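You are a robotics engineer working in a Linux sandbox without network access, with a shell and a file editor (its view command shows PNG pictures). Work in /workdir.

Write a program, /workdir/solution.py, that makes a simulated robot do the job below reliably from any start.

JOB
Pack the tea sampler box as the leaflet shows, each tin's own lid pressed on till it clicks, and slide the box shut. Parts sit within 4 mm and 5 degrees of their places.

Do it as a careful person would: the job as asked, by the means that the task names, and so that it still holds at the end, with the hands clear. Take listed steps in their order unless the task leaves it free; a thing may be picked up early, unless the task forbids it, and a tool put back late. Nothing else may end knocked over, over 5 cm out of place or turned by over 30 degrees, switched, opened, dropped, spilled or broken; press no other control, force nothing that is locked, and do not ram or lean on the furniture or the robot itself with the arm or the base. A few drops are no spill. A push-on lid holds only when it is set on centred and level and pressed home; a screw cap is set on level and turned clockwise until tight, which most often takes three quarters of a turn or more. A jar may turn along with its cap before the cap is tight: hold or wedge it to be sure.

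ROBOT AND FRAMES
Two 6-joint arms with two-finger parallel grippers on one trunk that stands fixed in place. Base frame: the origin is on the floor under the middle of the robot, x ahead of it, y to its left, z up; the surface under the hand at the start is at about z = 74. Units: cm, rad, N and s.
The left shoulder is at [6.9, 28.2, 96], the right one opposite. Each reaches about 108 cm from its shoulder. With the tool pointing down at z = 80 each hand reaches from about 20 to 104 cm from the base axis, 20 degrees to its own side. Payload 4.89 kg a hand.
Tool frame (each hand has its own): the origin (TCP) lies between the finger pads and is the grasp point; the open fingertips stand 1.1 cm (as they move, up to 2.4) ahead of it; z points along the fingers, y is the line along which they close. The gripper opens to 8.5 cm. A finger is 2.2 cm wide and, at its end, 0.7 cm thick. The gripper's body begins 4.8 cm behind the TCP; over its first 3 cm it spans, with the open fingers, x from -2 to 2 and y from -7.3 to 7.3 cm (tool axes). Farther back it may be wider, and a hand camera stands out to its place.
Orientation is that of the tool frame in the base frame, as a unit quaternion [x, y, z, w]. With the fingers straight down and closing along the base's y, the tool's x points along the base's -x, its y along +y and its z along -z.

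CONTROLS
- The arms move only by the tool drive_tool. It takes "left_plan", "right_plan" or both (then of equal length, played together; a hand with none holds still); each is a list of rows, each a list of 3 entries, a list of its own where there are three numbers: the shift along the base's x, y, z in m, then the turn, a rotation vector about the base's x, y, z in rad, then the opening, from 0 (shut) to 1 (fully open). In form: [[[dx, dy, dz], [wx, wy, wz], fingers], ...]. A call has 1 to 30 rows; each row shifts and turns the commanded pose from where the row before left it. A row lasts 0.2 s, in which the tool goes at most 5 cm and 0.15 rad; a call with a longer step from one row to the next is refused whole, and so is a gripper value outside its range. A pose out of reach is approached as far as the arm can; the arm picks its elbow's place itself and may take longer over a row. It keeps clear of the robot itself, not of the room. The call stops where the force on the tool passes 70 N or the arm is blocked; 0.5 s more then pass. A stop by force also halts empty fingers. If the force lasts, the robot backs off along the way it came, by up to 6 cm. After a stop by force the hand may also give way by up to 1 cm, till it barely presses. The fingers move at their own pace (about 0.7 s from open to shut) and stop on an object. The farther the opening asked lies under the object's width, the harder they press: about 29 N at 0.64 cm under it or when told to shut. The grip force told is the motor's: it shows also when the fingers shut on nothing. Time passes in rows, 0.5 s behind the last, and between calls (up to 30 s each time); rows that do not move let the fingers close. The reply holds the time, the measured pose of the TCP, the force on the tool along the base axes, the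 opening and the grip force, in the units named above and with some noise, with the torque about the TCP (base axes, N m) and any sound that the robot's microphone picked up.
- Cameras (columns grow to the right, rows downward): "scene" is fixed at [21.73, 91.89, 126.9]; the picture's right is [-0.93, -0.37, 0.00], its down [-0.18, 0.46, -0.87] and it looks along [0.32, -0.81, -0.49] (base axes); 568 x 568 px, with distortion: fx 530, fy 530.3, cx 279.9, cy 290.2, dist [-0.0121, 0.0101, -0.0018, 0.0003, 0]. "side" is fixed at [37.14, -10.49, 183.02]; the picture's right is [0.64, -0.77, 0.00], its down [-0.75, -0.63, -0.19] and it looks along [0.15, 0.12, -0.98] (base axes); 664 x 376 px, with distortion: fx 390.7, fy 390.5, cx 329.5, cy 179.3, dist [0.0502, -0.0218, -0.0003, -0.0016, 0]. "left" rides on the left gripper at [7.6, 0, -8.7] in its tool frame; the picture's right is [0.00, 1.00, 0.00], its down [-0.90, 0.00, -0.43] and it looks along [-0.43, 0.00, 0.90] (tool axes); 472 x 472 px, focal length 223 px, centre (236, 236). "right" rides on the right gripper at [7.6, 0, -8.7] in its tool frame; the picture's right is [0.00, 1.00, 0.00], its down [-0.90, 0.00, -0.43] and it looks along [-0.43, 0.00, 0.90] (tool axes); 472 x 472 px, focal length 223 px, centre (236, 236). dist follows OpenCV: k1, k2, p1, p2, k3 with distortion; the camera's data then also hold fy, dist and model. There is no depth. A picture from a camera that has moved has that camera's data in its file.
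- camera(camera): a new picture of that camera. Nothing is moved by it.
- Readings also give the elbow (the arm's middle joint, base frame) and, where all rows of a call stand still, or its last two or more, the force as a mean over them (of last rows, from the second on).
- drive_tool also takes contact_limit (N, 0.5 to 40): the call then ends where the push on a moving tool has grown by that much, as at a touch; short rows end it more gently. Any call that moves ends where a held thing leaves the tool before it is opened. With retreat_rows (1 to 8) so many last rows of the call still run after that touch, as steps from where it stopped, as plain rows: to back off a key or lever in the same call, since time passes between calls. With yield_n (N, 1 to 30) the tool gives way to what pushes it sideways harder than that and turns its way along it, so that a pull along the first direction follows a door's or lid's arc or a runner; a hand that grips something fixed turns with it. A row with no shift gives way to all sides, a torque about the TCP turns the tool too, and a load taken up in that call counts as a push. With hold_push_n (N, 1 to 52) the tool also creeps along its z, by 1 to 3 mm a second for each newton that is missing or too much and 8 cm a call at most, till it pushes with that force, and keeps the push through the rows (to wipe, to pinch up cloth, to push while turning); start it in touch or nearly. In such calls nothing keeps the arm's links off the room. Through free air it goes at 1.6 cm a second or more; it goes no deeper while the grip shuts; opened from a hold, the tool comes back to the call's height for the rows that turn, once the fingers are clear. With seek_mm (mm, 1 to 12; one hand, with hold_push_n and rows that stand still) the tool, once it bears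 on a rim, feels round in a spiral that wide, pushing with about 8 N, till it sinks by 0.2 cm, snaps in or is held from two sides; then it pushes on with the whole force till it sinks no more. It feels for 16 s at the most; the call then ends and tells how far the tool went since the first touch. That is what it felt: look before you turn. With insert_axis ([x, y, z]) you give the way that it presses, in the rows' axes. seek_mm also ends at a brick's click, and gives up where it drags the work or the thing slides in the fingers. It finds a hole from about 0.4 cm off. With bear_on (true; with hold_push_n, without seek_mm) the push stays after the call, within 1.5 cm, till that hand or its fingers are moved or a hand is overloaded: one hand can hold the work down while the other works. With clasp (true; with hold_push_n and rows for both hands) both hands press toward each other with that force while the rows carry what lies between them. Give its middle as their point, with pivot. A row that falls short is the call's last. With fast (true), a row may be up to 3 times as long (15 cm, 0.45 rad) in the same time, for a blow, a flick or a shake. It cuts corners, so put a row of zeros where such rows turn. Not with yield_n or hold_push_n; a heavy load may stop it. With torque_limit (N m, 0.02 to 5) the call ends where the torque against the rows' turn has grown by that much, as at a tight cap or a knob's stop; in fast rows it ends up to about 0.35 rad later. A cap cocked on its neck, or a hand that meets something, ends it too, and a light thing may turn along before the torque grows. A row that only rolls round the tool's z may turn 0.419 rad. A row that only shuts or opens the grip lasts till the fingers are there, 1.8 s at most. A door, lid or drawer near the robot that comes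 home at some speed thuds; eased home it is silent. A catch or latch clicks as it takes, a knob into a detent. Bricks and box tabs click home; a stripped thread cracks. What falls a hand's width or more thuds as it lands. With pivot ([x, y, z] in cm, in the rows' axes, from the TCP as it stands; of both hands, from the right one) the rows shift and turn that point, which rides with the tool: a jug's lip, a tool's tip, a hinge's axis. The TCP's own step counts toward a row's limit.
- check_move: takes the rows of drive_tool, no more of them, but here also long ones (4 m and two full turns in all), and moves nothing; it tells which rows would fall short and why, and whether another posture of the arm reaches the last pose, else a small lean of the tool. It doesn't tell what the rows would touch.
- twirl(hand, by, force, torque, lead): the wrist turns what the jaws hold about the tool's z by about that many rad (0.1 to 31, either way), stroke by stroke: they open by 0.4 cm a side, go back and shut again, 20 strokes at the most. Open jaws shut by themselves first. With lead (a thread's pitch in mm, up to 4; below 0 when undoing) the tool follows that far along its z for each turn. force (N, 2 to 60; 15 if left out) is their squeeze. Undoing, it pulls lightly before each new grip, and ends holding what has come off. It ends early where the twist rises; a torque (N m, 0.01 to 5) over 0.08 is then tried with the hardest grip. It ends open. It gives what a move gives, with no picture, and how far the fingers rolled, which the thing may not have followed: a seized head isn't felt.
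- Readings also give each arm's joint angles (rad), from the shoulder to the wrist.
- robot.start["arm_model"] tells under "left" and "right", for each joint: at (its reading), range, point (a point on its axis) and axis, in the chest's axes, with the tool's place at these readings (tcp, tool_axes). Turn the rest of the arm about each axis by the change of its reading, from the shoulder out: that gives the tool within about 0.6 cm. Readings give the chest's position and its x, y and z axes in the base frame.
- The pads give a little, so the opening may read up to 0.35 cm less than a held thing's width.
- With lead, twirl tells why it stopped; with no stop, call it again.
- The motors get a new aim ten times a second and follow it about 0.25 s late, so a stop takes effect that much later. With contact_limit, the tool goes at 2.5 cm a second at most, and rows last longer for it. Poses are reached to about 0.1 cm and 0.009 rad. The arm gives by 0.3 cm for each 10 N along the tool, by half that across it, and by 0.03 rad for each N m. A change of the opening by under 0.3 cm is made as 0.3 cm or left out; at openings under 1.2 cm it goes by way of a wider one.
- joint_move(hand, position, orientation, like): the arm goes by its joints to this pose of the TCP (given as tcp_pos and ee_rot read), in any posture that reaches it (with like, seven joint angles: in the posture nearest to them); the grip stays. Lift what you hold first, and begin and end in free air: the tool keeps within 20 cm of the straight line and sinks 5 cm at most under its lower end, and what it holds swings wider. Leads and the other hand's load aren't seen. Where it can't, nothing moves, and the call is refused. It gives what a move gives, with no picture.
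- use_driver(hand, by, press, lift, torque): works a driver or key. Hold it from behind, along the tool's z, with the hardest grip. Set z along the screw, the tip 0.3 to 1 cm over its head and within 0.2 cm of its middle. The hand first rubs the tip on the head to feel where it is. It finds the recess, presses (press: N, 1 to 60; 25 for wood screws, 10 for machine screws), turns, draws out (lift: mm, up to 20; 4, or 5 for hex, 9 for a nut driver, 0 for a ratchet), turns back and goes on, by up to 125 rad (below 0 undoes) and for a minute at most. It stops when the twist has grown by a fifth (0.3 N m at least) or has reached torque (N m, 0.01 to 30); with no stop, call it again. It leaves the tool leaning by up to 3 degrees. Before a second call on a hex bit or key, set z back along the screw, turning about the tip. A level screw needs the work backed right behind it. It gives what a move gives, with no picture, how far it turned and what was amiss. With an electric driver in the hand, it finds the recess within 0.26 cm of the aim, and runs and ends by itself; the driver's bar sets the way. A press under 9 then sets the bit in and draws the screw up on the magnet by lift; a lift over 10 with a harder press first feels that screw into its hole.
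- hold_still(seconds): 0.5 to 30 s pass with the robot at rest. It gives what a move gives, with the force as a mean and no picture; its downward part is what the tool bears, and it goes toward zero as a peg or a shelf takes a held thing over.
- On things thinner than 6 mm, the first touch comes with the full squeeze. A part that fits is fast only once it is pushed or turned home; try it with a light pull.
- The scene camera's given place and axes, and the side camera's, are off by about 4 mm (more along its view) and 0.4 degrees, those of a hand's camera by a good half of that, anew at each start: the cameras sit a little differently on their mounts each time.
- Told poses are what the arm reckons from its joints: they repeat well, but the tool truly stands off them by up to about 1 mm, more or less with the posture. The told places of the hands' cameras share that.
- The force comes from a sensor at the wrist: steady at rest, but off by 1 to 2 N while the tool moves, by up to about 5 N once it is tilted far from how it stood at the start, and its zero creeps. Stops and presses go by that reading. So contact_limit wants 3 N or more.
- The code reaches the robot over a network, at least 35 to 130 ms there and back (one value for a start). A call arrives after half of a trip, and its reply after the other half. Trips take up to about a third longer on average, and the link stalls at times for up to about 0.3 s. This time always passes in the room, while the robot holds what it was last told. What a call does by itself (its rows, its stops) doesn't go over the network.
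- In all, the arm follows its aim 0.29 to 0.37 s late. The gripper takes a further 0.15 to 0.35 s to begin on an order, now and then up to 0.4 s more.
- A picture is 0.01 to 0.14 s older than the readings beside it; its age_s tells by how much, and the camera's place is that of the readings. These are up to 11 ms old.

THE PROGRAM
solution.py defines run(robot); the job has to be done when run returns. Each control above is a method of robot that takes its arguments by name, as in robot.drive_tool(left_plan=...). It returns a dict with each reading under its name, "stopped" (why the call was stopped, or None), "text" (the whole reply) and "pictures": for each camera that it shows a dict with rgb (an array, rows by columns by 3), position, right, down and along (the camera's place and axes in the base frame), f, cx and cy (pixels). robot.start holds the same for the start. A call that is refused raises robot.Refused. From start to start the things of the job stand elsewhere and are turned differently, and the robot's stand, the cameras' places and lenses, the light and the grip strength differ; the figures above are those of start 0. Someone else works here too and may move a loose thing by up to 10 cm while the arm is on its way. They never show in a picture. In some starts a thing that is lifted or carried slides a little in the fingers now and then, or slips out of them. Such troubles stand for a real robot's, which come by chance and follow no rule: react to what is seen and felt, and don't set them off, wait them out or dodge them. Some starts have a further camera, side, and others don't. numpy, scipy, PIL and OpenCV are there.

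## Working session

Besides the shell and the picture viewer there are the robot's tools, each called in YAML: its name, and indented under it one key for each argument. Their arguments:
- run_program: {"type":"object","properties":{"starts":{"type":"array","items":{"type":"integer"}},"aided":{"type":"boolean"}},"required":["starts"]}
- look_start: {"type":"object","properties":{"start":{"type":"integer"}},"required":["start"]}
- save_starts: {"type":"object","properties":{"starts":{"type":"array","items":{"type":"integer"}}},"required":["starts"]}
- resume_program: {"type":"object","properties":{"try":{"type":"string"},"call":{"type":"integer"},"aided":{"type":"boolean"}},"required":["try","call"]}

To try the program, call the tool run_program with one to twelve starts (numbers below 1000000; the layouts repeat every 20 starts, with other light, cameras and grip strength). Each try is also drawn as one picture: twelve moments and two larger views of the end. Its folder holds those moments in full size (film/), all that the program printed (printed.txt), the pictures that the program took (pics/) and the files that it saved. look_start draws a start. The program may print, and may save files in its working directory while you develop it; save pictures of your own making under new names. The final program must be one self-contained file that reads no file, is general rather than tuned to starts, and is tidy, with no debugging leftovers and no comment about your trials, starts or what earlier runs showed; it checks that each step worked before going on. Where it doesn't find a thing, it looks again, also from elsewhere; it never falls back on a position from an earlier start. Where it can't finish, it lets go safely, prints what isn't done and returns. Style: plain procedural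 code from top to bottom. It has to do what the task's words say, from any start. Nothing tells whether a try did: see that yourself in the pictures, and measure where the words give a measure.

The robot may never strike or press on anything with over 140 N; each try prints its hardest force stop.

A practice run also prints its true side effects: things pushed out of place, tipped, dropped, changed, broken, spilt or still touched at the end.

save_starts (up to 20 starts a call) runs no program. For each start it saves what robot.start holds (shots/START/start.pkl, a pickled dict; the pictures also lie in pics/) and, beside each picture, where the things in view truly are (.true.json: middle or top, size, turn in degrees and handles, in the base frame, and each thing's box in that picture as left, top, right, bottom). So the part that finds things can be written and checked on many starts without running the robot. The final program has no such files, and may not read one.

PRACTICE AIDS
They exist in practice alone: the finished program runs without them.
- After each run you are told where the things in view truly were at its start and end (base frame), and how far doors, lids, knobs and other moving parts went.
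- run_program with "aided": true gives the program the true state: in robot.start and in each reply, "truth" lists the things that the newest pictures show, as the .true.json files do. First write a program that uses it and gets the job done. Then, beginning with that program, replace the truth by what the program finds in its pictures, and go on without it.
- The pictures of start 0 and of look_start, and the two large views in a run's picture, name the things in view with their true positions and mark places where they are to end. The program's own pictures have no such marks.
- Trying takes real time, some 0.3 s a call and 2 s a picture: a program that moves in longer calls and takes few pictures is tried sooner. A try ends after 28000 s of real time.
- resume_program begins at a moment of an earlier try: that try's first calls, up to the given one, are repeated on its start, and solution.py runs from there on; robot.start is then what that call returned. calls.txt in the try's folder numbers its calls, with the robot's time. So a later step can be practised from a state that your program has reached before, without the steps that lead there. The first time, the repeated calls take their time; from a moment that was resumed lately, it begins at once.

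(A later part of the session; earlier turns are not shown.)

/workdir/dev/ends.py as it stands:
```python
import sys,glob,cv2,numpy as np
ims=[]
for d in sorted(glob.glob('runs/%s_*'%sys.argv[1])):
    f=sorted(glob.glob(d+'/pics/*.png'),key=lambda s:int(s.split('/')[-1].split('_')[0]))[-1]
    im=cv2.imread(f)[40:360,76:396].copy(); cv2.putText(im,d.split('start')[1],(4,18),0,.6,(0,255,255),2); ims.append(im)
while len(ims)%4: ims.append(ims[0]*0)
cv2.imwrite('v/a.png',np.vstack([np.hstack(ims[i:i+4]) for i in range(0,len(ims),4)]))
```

```bash
cd /workdir && cmp solution.py solution_clean_v6.py && echo same && cat dev/chk.py && ls runs | tail -15
```

```text
same
# rows: start, box x y yaw, long x y, 3 shorts, 6 tins (roo mint hib blue fen cac), scoop x y yaw, lid x y
import sys,numpy as np
G=[(-1.7,0),(6.3,0),(.5,0),(-5.3,0),(-8.2,2.9),(-2.4,2.9),(3.4,2.9),(-8.2,-2.9),(-2.4,-2.9),(3.4,-2.9),(9.2,0),(.2,0)]
N='long s3 s2 s1 roo mint hib blue fen cac scoop lid'.split()
for l in sys.stdin:
    v=list(map(float,l.split()))
    if not v: continue
    s,bx,by,yaw=v[:4]; sy=v[26]; p=np.array(v[4:26]+v[27:]).reshape(-1,2)
    z=((p[:,0]-bx)+1j*(p[:,1]-by))*np.exp(-1j*np.radians(yaw)); d=np.abs(z-np.array(G)@[1,1j])
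    print(int(s),'worst',N[d.argmax()],round(d.max(),2),'scoop yaw',sy-yaw)
090_start181
091_start181
092_start181
093_start174
093_start175
093_start177
093_start178
093_start179
093_start180
093_start182
093_start183
093_start184
093_start185
093_start186
093_start301
```

```bash
cd /workdir && cat > /tmp/r093.txt <<'EOF'
174 61.4 -10.5 -85 61.2 -8.8 61.9 -16.8 61.4 -11.0 61.0 -5.3 63.6 -2.1 64.1 -7.8 64.6 -13.7 57.8 -2.6 58.3 -8.4 58.8 -14.2 62.4 -19.8 -84 61.4 -10.7
175 64.9 -11.6 -85 64.8 -9.9 65.5 -17.9 64.9 -12.1 64.4 -6.3 67.1 -3.2 67.6 -8.9 68.1 -14.7 61.3 -3.8 61.9 -9.5 62.3 -15.3 65.7 -20.9 -84 64.9 -11.8
177 61.4 6.5 -89 61.4 8.2 61.5 0.2 61.4 6.0 61.4 11.8 64.2 14.9 64.4 9.1 64.4 3.1 58.5 14.6 58.5 9.0 58.6 3.0 61.5 -2.8 -88 61.3 6.3
178 57.4 -6.3 91 57.4 -8.0 57.3 -0.1 57.4 -5.8 57.4 -11.6 54.6 -14.7 54.6 -8.9 54.5 -3.0 60.5 -14.5 60.4 -8.9 60.3 -2.9 57.3 2.9 91 57.4 -6.1
179 67.0 1.4 -82 66.8 3.1 67.8 -4.8 67.1 0.9 66.2 6.6 68.7 9.9 69.6 4.1 70.3 -1.7 63.0 9.2 63.9 3.3 64.6 -2.5 68.2 -7.8 -81 67.1 1.2
180 62.4 7.2 -89 62.4 8.9 62.4 0.9 62.3 6.7 62.3 12.5 65.2 15.5 65.3 9.6 65.3 3.7 59.4 15.5 59.5 9.5 59.5 3.7 62.4 -2.1 -89 62.4 7.0
182 62.1 -2.9 -92 62.1 -1.2 61.9 -9.2 62.0 -3.4 62.2 2.4 65.3 5.3 65.0 -0.6 65.0 -6.6 59.5 5.5 59.3 -0.3 59.1 -6.3 61.9 -12.2 -91 62.1 -3.1
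183 55.9 -9.0 -88 55.8 -7.3 56.1 -15.3 55.9 -9.5 55.7 -3.7 58.5 -0.7 58.7 -6.5 59.0 -12.3 52.8 -0.7 52.8 -6.7 53.2 -12.6 56.2 -18.2 -87 55.8 -9.2
184 63.5 -4.5 84 63.2 -6.1 64.2 1.8 63.5 -4.0 62.9 -9.7 59.5 -12.3 60.3 -6.5 60.9 -0.8 65.4 -13.1 66.1 -7.2 66.7 -1.5 64.4 4.7 84 63.4 -4.3
185 65.8 -7.8 -88 65.7 -6.1 65.9 -14.1 65.9 -8.3 65.6 -2.5 68.6 0.4 68.7 -5.4 68.8 -11.2 62.7 0.3 62.9 -5.6 63.0 -11.3 66.0 -17.1 -88 65.7 -8.0
186 77.3 5.2 -92 77.4 6.9 77.1 -1.1 77.4 4.7 77.5 10.5 80.6 13.4 80.5 7.4 80.3 1.7 74.8 13.6 74.6 7.9 74.4 1.8 77.2 -4.2 -89 77.4 5.0
301 73.2 -10.0 -74 72.8 -8.3 75.0 -16.0 73.3 -10.5 71.8 -4.9 73.8 -1.0 75.5 -6.8 77.1 -12.4 68.3 -2.8 69.8 -8.5 71.5 -14.0 75.9 -18.9 -73 73.4 -10.1
EOF
python3 dev/chk.py < /tmp/r093.txt; python3 dev/ends.py 093
```

```text
174 worst scoop 0.24 scoop yaw 1.0
175 worst scoop 0.14 scoop yaw 1.0
177 worst mint 0.21 scoop yaw 1.0
178 worst fen 0.26 scoop yaw 0.0
179 worst hib 0.14 scoop yaw 1.0
180 worst scoop 0.19 scoop yaw 0.0
182 worst hib 0.23 scoop yaw 1.0
183 worst blue 0.22 scoop yaw 1.0
184 worst roo 0.26 scoop yaw 0.0
185 worst roo 0.21 scoop yaw 0.0
186 worst scoop 0.3 scoop yaw 3.0
301 worst roo 0.33 scoop yaw 1.0
```

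```bash
cd /workdir && cat src/g_steps.py
```

```text
# ---------------------------------------------------------------- putting in

def tool_for(job, grip, x=0.0, y=0.0, height=0.0, yaw=0.0):
    """The tool's pose with the held part above its seat, shifted along the box's axes and turned."""
    return job.box @ frame(x, y, height) @ grip.seat @ frame(yaw=yaw) @ inverse(grip.pose)


def height_of(job, grip):
    return tool_pose(job, grip.hand)[2, 3] - tool_for(job, grip)[2, 3]


def measure_grip(job, grip, view):
    """Notes how the part has slid between the pads, if it has. The fingers hide most of the scoop."""
    thing, believed = PARTS[grip.name].seen, view.tool @ grip.pose
    slides = [inverse(grip.pose) @ frame(x, 0, z, pitch=pitch) @ grip.pose
              for x, z, pitch in product((0, -0.5, 0.5), (0, 0.5), (0, -7, 7))]
    pose, support = fit(job, [view], thing, believed, [0.3, 0.1, 0.3, 0.01, 0.04, 0.002], (5, 3, 1.5))
    if support < 0.8 and grip.name != "scoop":
        slid, better = fit_widely(job, [view], thing, believed, [0.3, 0.1, 0.3, 0.01, 0.06, 0.002], slides)
        if better < 0.45:
            raise Trouble(f"the {grip.name} is not held as it should be")
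        pose = slid if better > support + 0.22 else pose
    x, _, z, _, pitch, _ = twist(believed, pose)
    if abs(x) < 0.3 and abs(z) < 0.33 and abs(pitch) < (0.033 if grip.name in DIVIDERS else 0.4 / thing.blocks.max()):
        pose = fit(job, [view], thing, believed, [0.2, 0, 0, 0, 0, 0], (4, 2.5, 1.5))[0]
    grip.pose = inverse(view.tool) @ pose


def check_kind(job, grip, view):
    """Makes sure by its colour that the held tin or cap is the one meant."""
    seen = tint(job, [view], view.tool @ grip.pose, TIN_HEIGHT - 0.5 if grip.name.endswith("tin") else CAP_HEIGHT)
    misses = {name: mismatch(name, *seen) for name in (grip.name, *job.loose) if name[-3:] == grip.name[-3:]}
    if seen[1] == 1.0 and misses[grip.name] > min(misses.values()) + 0.5:
        raise Trouble(f"what the hand holds is not the {grip.name}")


def present(job, grip, box_is_sure):
    """Carries the held part to above its seat and measures it and the box there. Returns whether the box is where it
    was. From so near, the two edges of a wall look alike, so a jump is not believed if the box has just been found."""
    grip.seat, box = best_seat(job, grip.hand, grip.name, inverse(grip.pose))[0], job.box
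    travel(job, grip.hand, tool_for(job, grip, height=CLEAR_HEIGHT - grip.seat[2, 3]))
    rest(job, grip.hand)
    view = take(job, grip.hand)
    measure_grip(job, grip, view)
    if grip.name in COLOURS:
        check_kind(job, grip, view)
    covers = [(view.tool @ grip.pose, PARTS[grip.name].seen)]
    return refind_box(job, [view], covers, 0.3 if box_is_sure else 0.04) and apart(box, job.box) < 0.45


def lower(job, grip, aims, height, slack, limit=5.0):
    """Lowers the part to this height above its seat; where it catches, it tries the next of the aims."""
    hand = grip.hand
    for x, y in aims:
        if (x, y) != aims[0]:
            feel(job, hand, tool_for(job, grip, x, y, height_of(job, grip) + 0.25), step=0.2)
        if feel(job, hand, tool_for(job, grip, x, y, height), limit=limit, step=0.3) <= slack:
            return True
        play(job, hand, [raised(job.aim[hand], 0.25)])
    return False


def spiral(step, x=0.0, y=0.0):
    return [(x, y)] + [(x + a, y + b) for a, b, _ in circle(step, 0, 8)[[0, 4, 2, 6, 1, 5, 3, 7], :3]]


def insert_long_divider(job, grip):
    """Its end passes the box's end wall at a distance, then goes down between the ribs."""
    hand = grip.hand
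    settle(job, hand, tool_for(job, grip, 0.25, 0, 6.0), 0.08)
    if feel(job, hand, tool_for(job, grip, 0.25, 0, 3.4)):
        return False
    settle(job, hand, tool_for(job, grip, 0, 0, 3.3))
    return lower(job, grip, spiral(0.1), -0.3, 1.2, 6.0)


def insert_short_divider(job, grip):
    """It passes between the box's rims askew, then turns square and goes down into its slots. If it wedges between the
    walls on the way, it is taken to hang tilted in the fingers, first one way, then the other."""
    hand = grip.hand
    settle(job, hand, tool_for(job, grip, 0, 0, 6.0, 18), 0.08)
    if (feel(job, hand, tool_for(job, grip, 0, 0, 4.0, 18))
            or feel(job, hand, tool_for(job, grip, 0, 0, 4.0), limit=6.0)):
        return False
    settle(job, hand, tool_for(job, grip, 0, 0, 3.9))
    for pitch in (3.0, -6.0, 3.0):
        short = feel(job, hand, tool_for(job, grip, height=2.0), limit=6.0, step=0.3)
        if not short:
            break
        grip.pose = grip.pose @ frame(z=DIVIDER_HEIGHT / 2, pitch=pitch) @ frame(z=-DIVIDER_HEIGHT / 2)
        feel(job, hand, tool_for(job, grip, height=2.0 + short), limit=10.0)
    return lower(job, grip, spiral(0.1), -0.3, 1.2, 6.0) or lower(job, grip, [(0, 0)], -0.3, 1.2, 20.0)


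def lowest(job, grip):
    """How near to its seat a tin or cap can be held before the fingertips meet the dividers."""
    tips = apply(tool_for(job, grip), (0, 0, tip_length(grip.width)))[2] - job.box[2, 3]
    return max(0.05, FLOOR + DIVIDER_HEIGHT + 0.15 - tips)


def insert_tin(job, grip):
    settle(job, grip.hand, tool_for(job, grip, height=RIM - FLOOR + 0.5), 0.08)
    return lower(job, grip, spiral(0.2), lowest(job, grip), 0.8, 4.0)


def insert_cap(job, grip):
    """It passes the box's rim above the middle of its cell, goes over the neck of its tin and takes the tin along to
    that middle. If a finger keeps landing on the next cap, it is enough that this one has begun to go over the neck."""
    hand, height = grip.hand, max(0.4, lowest(job, grip))
    x, y = np.clip((job.packed[grip.name[:-3] + "tin"] - grip.seat)[:2, 3], -0.25, 0.25)
    settle(job, hand, tool_for(job, grip, x / 2, y / 2, RIM - CAP_SEAT + 0.4), 0.06)
    for aims, slack in ((spiral(0.17, x, y), max(0.15, 0.66 - height)), ([(x, y)], 0.79 - height)):
        if feel(job, hand, tool_for(job, grip, x / 2, y / 2, 1.3), tool_for(job, grip, x, y, 1.15), step=0.3):
            return False
        if lower(job, grip, aims, height, slack, 4.0):
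            feel(job, hand, tool_for(job, grip, height=height_of(job, grip) + 0.03), step=0.1)
            feel(job, hand, tool_for(job, grip, height=height), step=0.1)
            return True
    return False


def insert_scoop(job, grip):
    """It goes down leaning a little away from the divider, which leaves the finger on that side room to open."""
    grip.seat = grip.seat @ frame(z=0.11, roll=-5.0)
    settle(job, grip.hand, tool_for(job, grip, 0.03, 0.08, 6.0), 0.06)
    return lower(job, grip, [(0.03, 0.08), (0.15, 0.08), (-0.1, 0.08), (0.1, 0.25), (0.1, -0.1)], 0.03, 0.8, 4.0)


def awkwardness(job, hand, tool):
    return strain(hand, tool) - leaflet_gap(job, apply(tool, bulk(job, hand)))


def easier_tool(job, hand, tools):
    return min(tools, key=lambda tool: awkwardness(job, hand, tool))


def look_over(job, hand, name):
    """Measures the part that was just put in, from two sides."""
    part, yaw, is_lid = PARTS[name], heading(job.aim[hand]), name == "sliding lid"
    point = np.r_[apply(job.loose[name], part.middle)[:2], job.table[hand] + 4.5]
    tools = [viewpoint(point, 23 if is_lid else 19, yaw + turn, 18) for turn in (0, 80, -80)]
    views = [look(job, hand, tool) for tool in (tools[0], easier_tool(job, hand, tools[1:]))]
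    refind_box(job, views, [(job.loose[name], part.seen)])
    seat = min(part.seats, key=lambda seat: abs(twist(job.box @ seat, job.loose[name])[5]))
    covers, along = [(job.box, FILLED_BOX)], 0.3 * (name not in DIVIDERS)
    spread = [along, 0.3, 0.1, 0.01, 0.01, 0.03 * (name not in COLOURS)]
    offsets = [frame(along), frame(-along), frame(y=0.4), frame(y=-0.4), frame(z=0.5)]
    offsets += [frame(x) for x in np.arange(0.8, 4, 0.5) if is_lid]
    thing, least = (SHUT_SLIDER, 0.72) if is_lid else (part.seen, 0.55)
    pose, support = fit_widely(job, views, thing, job.box @ seat, spread, offsets, covers)
    if support < least:
        raise Trouble(f"the {name} is not seen in its place")
    job.loose[name] = pose


def in_place(job, name, leniency):
    part = PARTS[name]
    offsets = [inverse(job.box @ seat) @ job.loose[name] for seat in part.seats]
    errors = [(np.hypot(*(apply(offset, part.middle) - part.middle)[:2]), offset[2, 3], tilt_of(offset), yaw_of(offset))
              for offset in offsets]
    return (np.abs(errors) <= leniency * np.array(TOLERANCES[part.kind])).all(1).any()


def press_cap(job, name):
    """Presses a cap with the shut fingers until it clicks, or lies so low that it must have clicked already."""
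    hand, height = job.worker, CAP_SEAT + CAP_HEIGHT + tip_length(0)
    home = tool_at(*job.loose[name][:2, 3], job.table[hand] + height, heading(job.aim[hand]))
    set_fingers(job, hand, 0.0)
    travel(job, hand, raised(home, 1.3))
    high = feel(job, hand, raised(home, -0.5), step=0.1) - 0.5
    for limit in (35.0, 40.0) if -0.3 < high < 0.65 else ():
        feel(job, hand, raised(home, -1.8), limit=limit, step=0.2)
        if job.clicked:
            break
        play(job, hand, [raised(home, 0.4), raised(home, 0.8)])
        high = feel(job, hand, raised(home, -0.5), step=0.1) - 0.5
    play(job, hand, route(job, hand, [raised(home, 5.0)], 1.5))
    if not job.clicked and not -0.3 < high < 0.07:
        raise Trouble(f"the {name} does not click on")


def scoop_needs_sliding(job, name):
    """Whether the scoop lies upright in its compartment, where the fingers can't take it, but not quite in place."""
    offset = inverse(job.box @ PARTS[name].seats[0]) @ job.loose[name]
    x, y, z = offset[:3, 3]
    upright = abs(x) < 1.3 and abs(y) < 1.5 and z < 0.3 and tilt_of(offset) < 6 and abs(yaw_of(offset)) < 20
    return name == "scoop" and upright and not in_place(job, name, min(0.7 + 0.1 * job.nudged.count(name), 1.33))


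def slide_scoop(job, name):
    """Spreads the fingertips inside its bowl and slides it home. The hand leans away from the box's end wall."""
    hand, seat = job.worker, job.box @ PARTS[name].seats[0]
    holds = [frame(2.55, 0, 1.35, roll=4.0) @ tool_at(0, 0, tip_length(0), yaw) for yaw in (0, 180)]
    hold = min(holds, key=lambda hold: awkwardness(job, hand, seat @ hold))
    start = frame(*job.loose[name][:2, 3], seat[2, 3], yaw_of(job.loose[name])) @ hold
    job.fingers[hand] = 0.0
    job.nudged.append(name)
    travel(job, hand, backed(start, 5.0))
    settle(job, hand, backed(start, 1.2))
    if feel(job, hand, start, step=0.2) < 0.15:
        set_fingers(job, hand, 0.87)
        feel(job, hand, seat @ hold, limit=8.0, step=0.1)
        set_fingers(job, hand, 0.0)
        job.loose[name] = seat
    play(job, hand, route(job, hand, [backed(job.aim[hand], 5.0)], 1.5))
    look_over(job, hand, name)


# ---------------------------------------------------------------- a tin that has fallen into a cell

def lift_lying_tin(job, name, wall):
    """The tin lies with an end towards a wall, whose frame faces inwards. It is pushed up that wall at its other end,
    so that it falls back far enough for a finger; then it is taken by its ends and laid on the table."""
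    hand = hand_for(job, job.loose[name])
    turns = [tool_at(0, 0, 0, yaw) for yaw in (90, -90)]
    turn = min(turns, key=lambda turn: awkwardness(job, hand, job.box @ wall @ turn))

    def tool(x, z):
        return job.box @ wall @ frame(x, 0, z + tip_length(job.fingers[hand])) @ turn

    job.fingers[hand] = 0.0
    job.nudged.append(name)
    travel(job, hand, tool(6.2, 8.0))
    feel(job, hand, tool(6.2, 4.6))
    feel(job, hand, tool(4.4, 4.6), tool(4.2, 5.1), tool(4.0, 6.1), limit=10.0, step=0.15)
    move(job, hand, tool(5.8, 6.1), tool(5.8, 9.0), step=0.5)
    follow_box(job, hand)
    job.fingers[hand] = 4.4
    travel(job, hand, tool(3.8, 8.0))
    feel(job, hand, tool(3.8, 5.4), tool(3.4, 5.4), limit=8.0, step=0.2)
    short = feel(job, hand, tool(3.45, 4.3), limit=6.0, step=0.2)
    job.loose[name] = job.box @ wall @ frame(1.35, 0, 2.9, pitch=90)
    job.lost.add(name)
    if short < 0.45 and abs(set_fingers(job, hand, TIN_HEIGHT - 0.8) - TIN_HEIGHT) < 0.3:
        play(job, hand, [frame(*(job.box @ wall)[:3, 0] * -0.15) @ job.aim[hand]])
        note_grip(job, hand, name, inverse(job.aim[hand]) @ job.loose[name])
    feel(job, hand, raised(job.aim[hand], 5.0), limit=10.0)
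    free_hands(job)


def wall_at_lying_tin(job, name):
    """If a tin lies in a cell with an end towards a wall of the box: a frame on that wall, facing inwards."""
    pose = inverse(job.box) @ job.loose[name]
    x, y, z = apply(pose, (0, 0, TIN_HEIGHT / 2))
    in_cell = -10.9 < x < SHORT_SEATS[-1] and abs(y) < 5.6 and z < 3.4
    if PARTS[name].kind == "tin" and in_cell and job.nudged.count(name) < 6:
        if abs(pose[1, 2]) > 0.8:
            return frame(x, 5.6 * np.sign(y), 0, -90 * np.sign(y))
        if abs(pose[0, 2]) > 0.8 and x < SHORT_SEATS[0]:
            return frame(-10.9, y)
    return None


# ---------------------------------------------------------------- the sliding lid

def lid_at(box, nose, height=0.0, dip=0.0):
    """The lid's pose with its nose so far along the box and above the ledge, dipping by so many degrees."""
    return box @ frame(nose, 0, LEDGE + height, pitch=-dip) @ frame(LID_HALF)


def along_box(job, distance, pose):
    return frame(*(distance * job.box[:3, 0])) @ pose


def back_box(job, helper):
    """Sets the fingers against the box's closed end."""
    job.fingers[helper] = 3.0
    stop = easier_tool(job, helper, [job.box @ tool_at(-BOX_END - 1.15, 0, 5.0, yaw) for yaw in (0, 180)])
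    travel(job, helper, raised(along_box(job, -1.2, stop), 2.0))
    feel(job, helper, along_box(job, -1.2, stop), stop, limit=3.0)


def leave_box(job, helper):
    move(job, helper, along_box(job, -1.2, job.aim[helper]), step=1.0)
    park(job, helper)


def push_home(job, hand, name, home):
    """Pushes the lid till it stops. Home is the tool's pose with the lid shut."""
    short = feel(job, hand, along_box(job, -0.9, home), limit=10.0) - 0.9
    job.loose[name] = job.box @ frame(LID_SEAT + short, 0, LEDGE)
    job.box = job.box @ frame(min(short, 0.0))
    play(job, hand, [along_box(job, 0.6, job.aim[hand])])


def insert_lid(job, grip):
    """One hand slides the lid in, nose first; the other watches how it lies and then backs the box. Held firmly, the
    lid binds in its grooves, so once they carry it, it is pushed on with loose fingers."""
    hand, helper = grip.hand, OTHER[grip.hand]

    def tool(*place):
        return lid_at(job.box, *place) @ inverse(grip.pose)

    travel(job, hand, tool(BOX_END + 1.0, CLEAR_HEIGHT - LEDGE))
    job.fingers[helper], mouth = FULL_OPENING, apply(job.box, (BOX_END, 0, RIM))
    sides = [viewpoint(mouth, 19, yaw_of(job.box) + turn, 25) for turn in (65, -65)]
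    poses = easier_tool(job, helper, sides), viewpoint(mouth, 19, yaw_of(job.box), 25)
    views = [look(job, helper, pose) for pose in poses]
    held = tool_pose(job, hand) @ grip.pose
    droops = [frame(11, pitch=pitch, roll=roll) @ frame(-11) for pitch in (0, -2, -4) for roll in (0, -5, 5)]
    lid, support = fit_widely(job, views, SLIDER, held, [0.15, 0.3, 0.3, 0.03, 0.03, 0.01], droops)
    if support < 0.55:
        raise Trouble("the sliding lid is not held as it should be")
    if not refind_box(job, views, [(lid, SLIDER)]):
        follow_box(job, helper)
        park(job, helper)
        return False
    grip.pose = inverse(tool_pose(job, hand)) @ lid

    back_box(job, helper)
    settle(job, hand, tool(BOX_END + 0.6, 0.5, 1.0))
    onto_ledge = tool(11.25, 0.5, 1.0), tool(11.25, -0.1, 1.0), tool(9.5, -0.1, 1.0)
    entered = (not feel(job, hand, *onto_ledge, limit=8.0, step=0.25)
               and feel(job, hand, tool(7.0, 0.05), tool(-3.0, 0.05), limit=10.0, step=0.5) < 8.0)
    if entered:
        job.grips[hand] = None
        slack = (set_fingers(job, hand, grip.width + 1.2) - grip.width) / 2
        push_home(job, hand, grip.name, tool(LID_SEAT - LID_HALF - slack, 0.05))
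    else:
        level = tool_pose(job, hand)[2, 3] - tool(0.0)[2, 3]
        play(job, hand, route(job, hand, [tool(BOX_END + 1.0, level)], 0.5))
    leave_box(job, helper)
    return entered


def lid_in_grooves(job, name):
    """Whether the lid is so far in that lifting it would lift the box."""
    pose = inverse(job.box) @ job.loose[name]
    x, y, z = apply(pose, (-LID_HALF, 0, 0))
    lined_up = abs(y) < 0.7 and abs(z - LEDGE) < 0.7 and tilt_of(pose) < 8 and abs(yaw_of(pose)) < 5
    return name == "sliding lid" and lined_up and abs(x) < BOX_END + 0.5


def push_lid(job, name):
    """Pushes it the rest of its way with the shut fingers."""
    hand, height = hand_for(job, job.box @ frame(30.0)), LEDGE + 0.5 + tip_length(0)
    x, _, z = apply(inverse(job.box) @ job.loose[name], (LID_HALF, 0, 0))
    home = easier_tool(job, hand, [job.box @ tool_at(BOX_END + 1.3, 0, height, yaw) for yaw in (90, -90)])
    start = along_box(job, x - BOX_END + 1.5, raised(home, min(z - LEDGE, 0.0)))
    job.fingers[hand] = 0.0
    travel(job, hand, raised(start, 5.0))
    back_box(job, OTHER[hand])
    feel(job, hand, start, along_box(job, 1.4, home), limit=10.0)
    push_home(job, hand, name, home)
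    leave_box(job, OTHER[hand])
    look_over(job, hand, name)


def turn_for_lid(job):
    """By how much the box has to be turned for a hand to bring the lid to it past the leaflet."""
    def lid_room(turn):
        lid = lid_at(job.box @ frame(yaw=turn), BOX_END + 1.0)
        tools = [lid @ hold for hold in PARTS["sliding lid"].holds]
        rooms = [leaflet_gap(job, apply(tool, hand_shape(2.0).edges[:, :3])) for hand, tool in product(HANDS, tools)
                 if within_reach(hand, tool) and tool[0, 3] > WORK_AREA[0] + 4]
        return min(max(rooms, default=0.0), leaflet_gap(job, apply(lid, SLIDER.edges[:, :3])))

    def swing_room(turn):
        others = [(pose, thing) for pose, thing in things(job) if pose is not job.box and not over_box(job, pose)]
        walls = rectangle(-BOX_END, BOX_END, 6.4, 0.2)[:, :3]
        return gap(np.vstack([apply(job.box @ frame(yaw=part), walls) for part in np.linspace(0, turn, 12)]), others)

    if lid_room(0) > 0.6:
        return 0
    turns = [turn for turn in range(-130, 131, 5) if lid_room(turn) > 2.5]
    return min(turns, key=lambda turn: abs(turn) + 100 * max(0.0, 0.7 - swing_room(turn)), default=0)


def make_room_for_lid(job):
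    """Where the lid could not get in, drags the box round its middle by the wall at its open end."""
    for _ in range(4):
        turn = turn_for_lid(job)
        if not turn:
            return
        hand = hand_for(job, job.box @ frame(yaw=turn / 2) @ frame(30.0))
        parts = np.linspace(0, turn, abs(turn) // 2 + 2)
        hold = min((tool_at(BOX_END - 0.4, 0, 3.4 + tip_length(0.8), yaw) for yaw in (90, -90)),
                   key=lambda hold: max(strain(hand, job.box @ frame(yaw=part) @ hold) for part in parts))
        job.fingers[hand] = 2.0
        travel(job, hand, raised(job.box @ hold, 3.0))
        if feel(job, hand, job.box @ hold) < 0.5 and set_fingers(job, hand, 0.0) > 0.4:
            play(job, hand, [job.box @ frame(yaw=part) @ hold for part in parts], contact_limit=25.0)
            job.box = job.box @ frame(yaw=wrap(heading(job.aim[hand]) - heading(job.box @ hold)))
        let_go(job, hand, 1.2)
        follow_box(job, hand)
```

```bash
cd /workdir && cat src/h_run.py; grep -n "clicked" src/*.py; ls runs/093_start182; cat runs/093_start182/printed.txt; grep -n -i "snap\|click" runs/093_start182/calls.txt | head -30
```

```text
# ---------------------------------------------------------------- the job

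INSERTS = {"long": insert_long_divider, "short": insert_short_divider, "tin": insert_tin, "cap": insert_cap,
           "scoop": insert_scoop, "lid": insert_lid}


def put_in(job, grip):
    kind = PARTS[grip.name].kind
    for count in range(4):
        if (kind == "lid" or present(job, grip, count > 0)) and INSERTS[kind](job, grip):
            let_go(job, grip.hand, RELEASES[kind])
            look_over(job, grip.hand, grip.name)
            return
        if kind != "lid":
            follow_box(job, grip.hand)
    raise Trouble(f"the {grip.name} does not go in")


def pack(job, name):
    """Brings one part to its seat. If it slips, is moved or ends up askew, it is looked for and taken again."""
    job.clicked = False
    for count in range(12):
        if name in job.lost:
            relocate(job, name)
        try:
            if scoop_needs_sliding(job, name):
                slide_scoop(job, name)
            elif in_place(job, name, 1.0 if count < 3 else 1.33):
                if PARTS[name].kind == "cap":
                    press_cap(job, name)
                job.packed[name] = inverse(job.box) @ job.loose.pop(name)
                return
            elif lid_in_grooves(job, name):
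                push_lid(job, name)
            elif (wall := wall_at_lying_tin(job, name)) is not None:
                lift_lying_tin(job, name, wall)
            elif grip := fetch(job, name):
                put_in(job, grip)
        except Trouble as trouble:
            print(f"Trying again: {trouble}.")
            job.lost.add(name)
            attempt(job, free_hands)
    raise Trouble(f"cannot pack the {name}")


def attempt(job, step, *details):
    """Does a step whose failure must not end the job."""
    try:
        step(job, *details)
    except (Trouble, job.robot.Refused) as trouble:
        print(f"Going on although {trouble}.")


def begin(robot):
    """What is known about the robot and the table. A part is loose, held or packed; a loose one may be lost."""
    job = SimpleNamespace(robot=robot, now=robot.start, clicked=False, worker=HANDS[1], grey={},
                          fingers=dict.fromkeys(HANDS, FULL_OPENING), grips=dict.fromkeys(HANDS),
                          misses={hand: [] for hand in HANDS}, nudged=[],
                          table=dict.fromkeys(HANDS, 74.0), ground=None, box=None, rack=None, leaflet=None,
                          loose=dict.fromkeys(ORDER), lost=set(ORDER), packed={})
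    job.aim = {hand: tool_pose(job, hand) for hand in HANDS}
    job.told_mount = {hand: inverse(job.aim[hand]) @ camera_pose(robot.start["pictures"][hand]) for hand in HANDS}
    job.mount = dict(job.told_mount)
    return job


def run(robot):
    job = begin(robot)
    try:
        survey(job, [0.0, -6.0, 5.0])
        mark_out_table(job)
        for hand in HANDS:
            calibrate(job, hand)
        for name in ORDER:
            if name in (ORDER[0], ORDER[-1]):
                make_room_for_lid(job)
            pack(job, name)
    except Exception as trouble:
        print(f"Giving up: {trouble}.")
        attempt(job, free_hands)
    for hand in HANDS:
        attempt(job, park, hand)
    missing = [name for name in ORDER if name not in job.packed]
    print("Not packed: " + ", ".join(missing) + "." if missing else "The box is packed and shut.")
src/c_arm.py:83:        job.clicked |= "snap" in str(job.now.get("heard"))
src/g_steps.py:165:    """Presses a cap with the shut fingers until it clicks, or lies so low that it must have clicked already."""
src/g_steps.py:173:        if job.clicked:
src/g_steps.py:178:    if not job.clicked and not -0.3 < high < 0.07:
src/h_run.py:21:    job.clicked = False
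src/h_run.py:56:    job = SimpleNamespace(robot=robot, now=robot.start, clicked=False, worker=HANDS[1], grey={},
calls.txt
film
film.png
pics
printed.txt
solution.py
Trying again: the fingers missed the blue pea cap.
The box is packed and shut.
```

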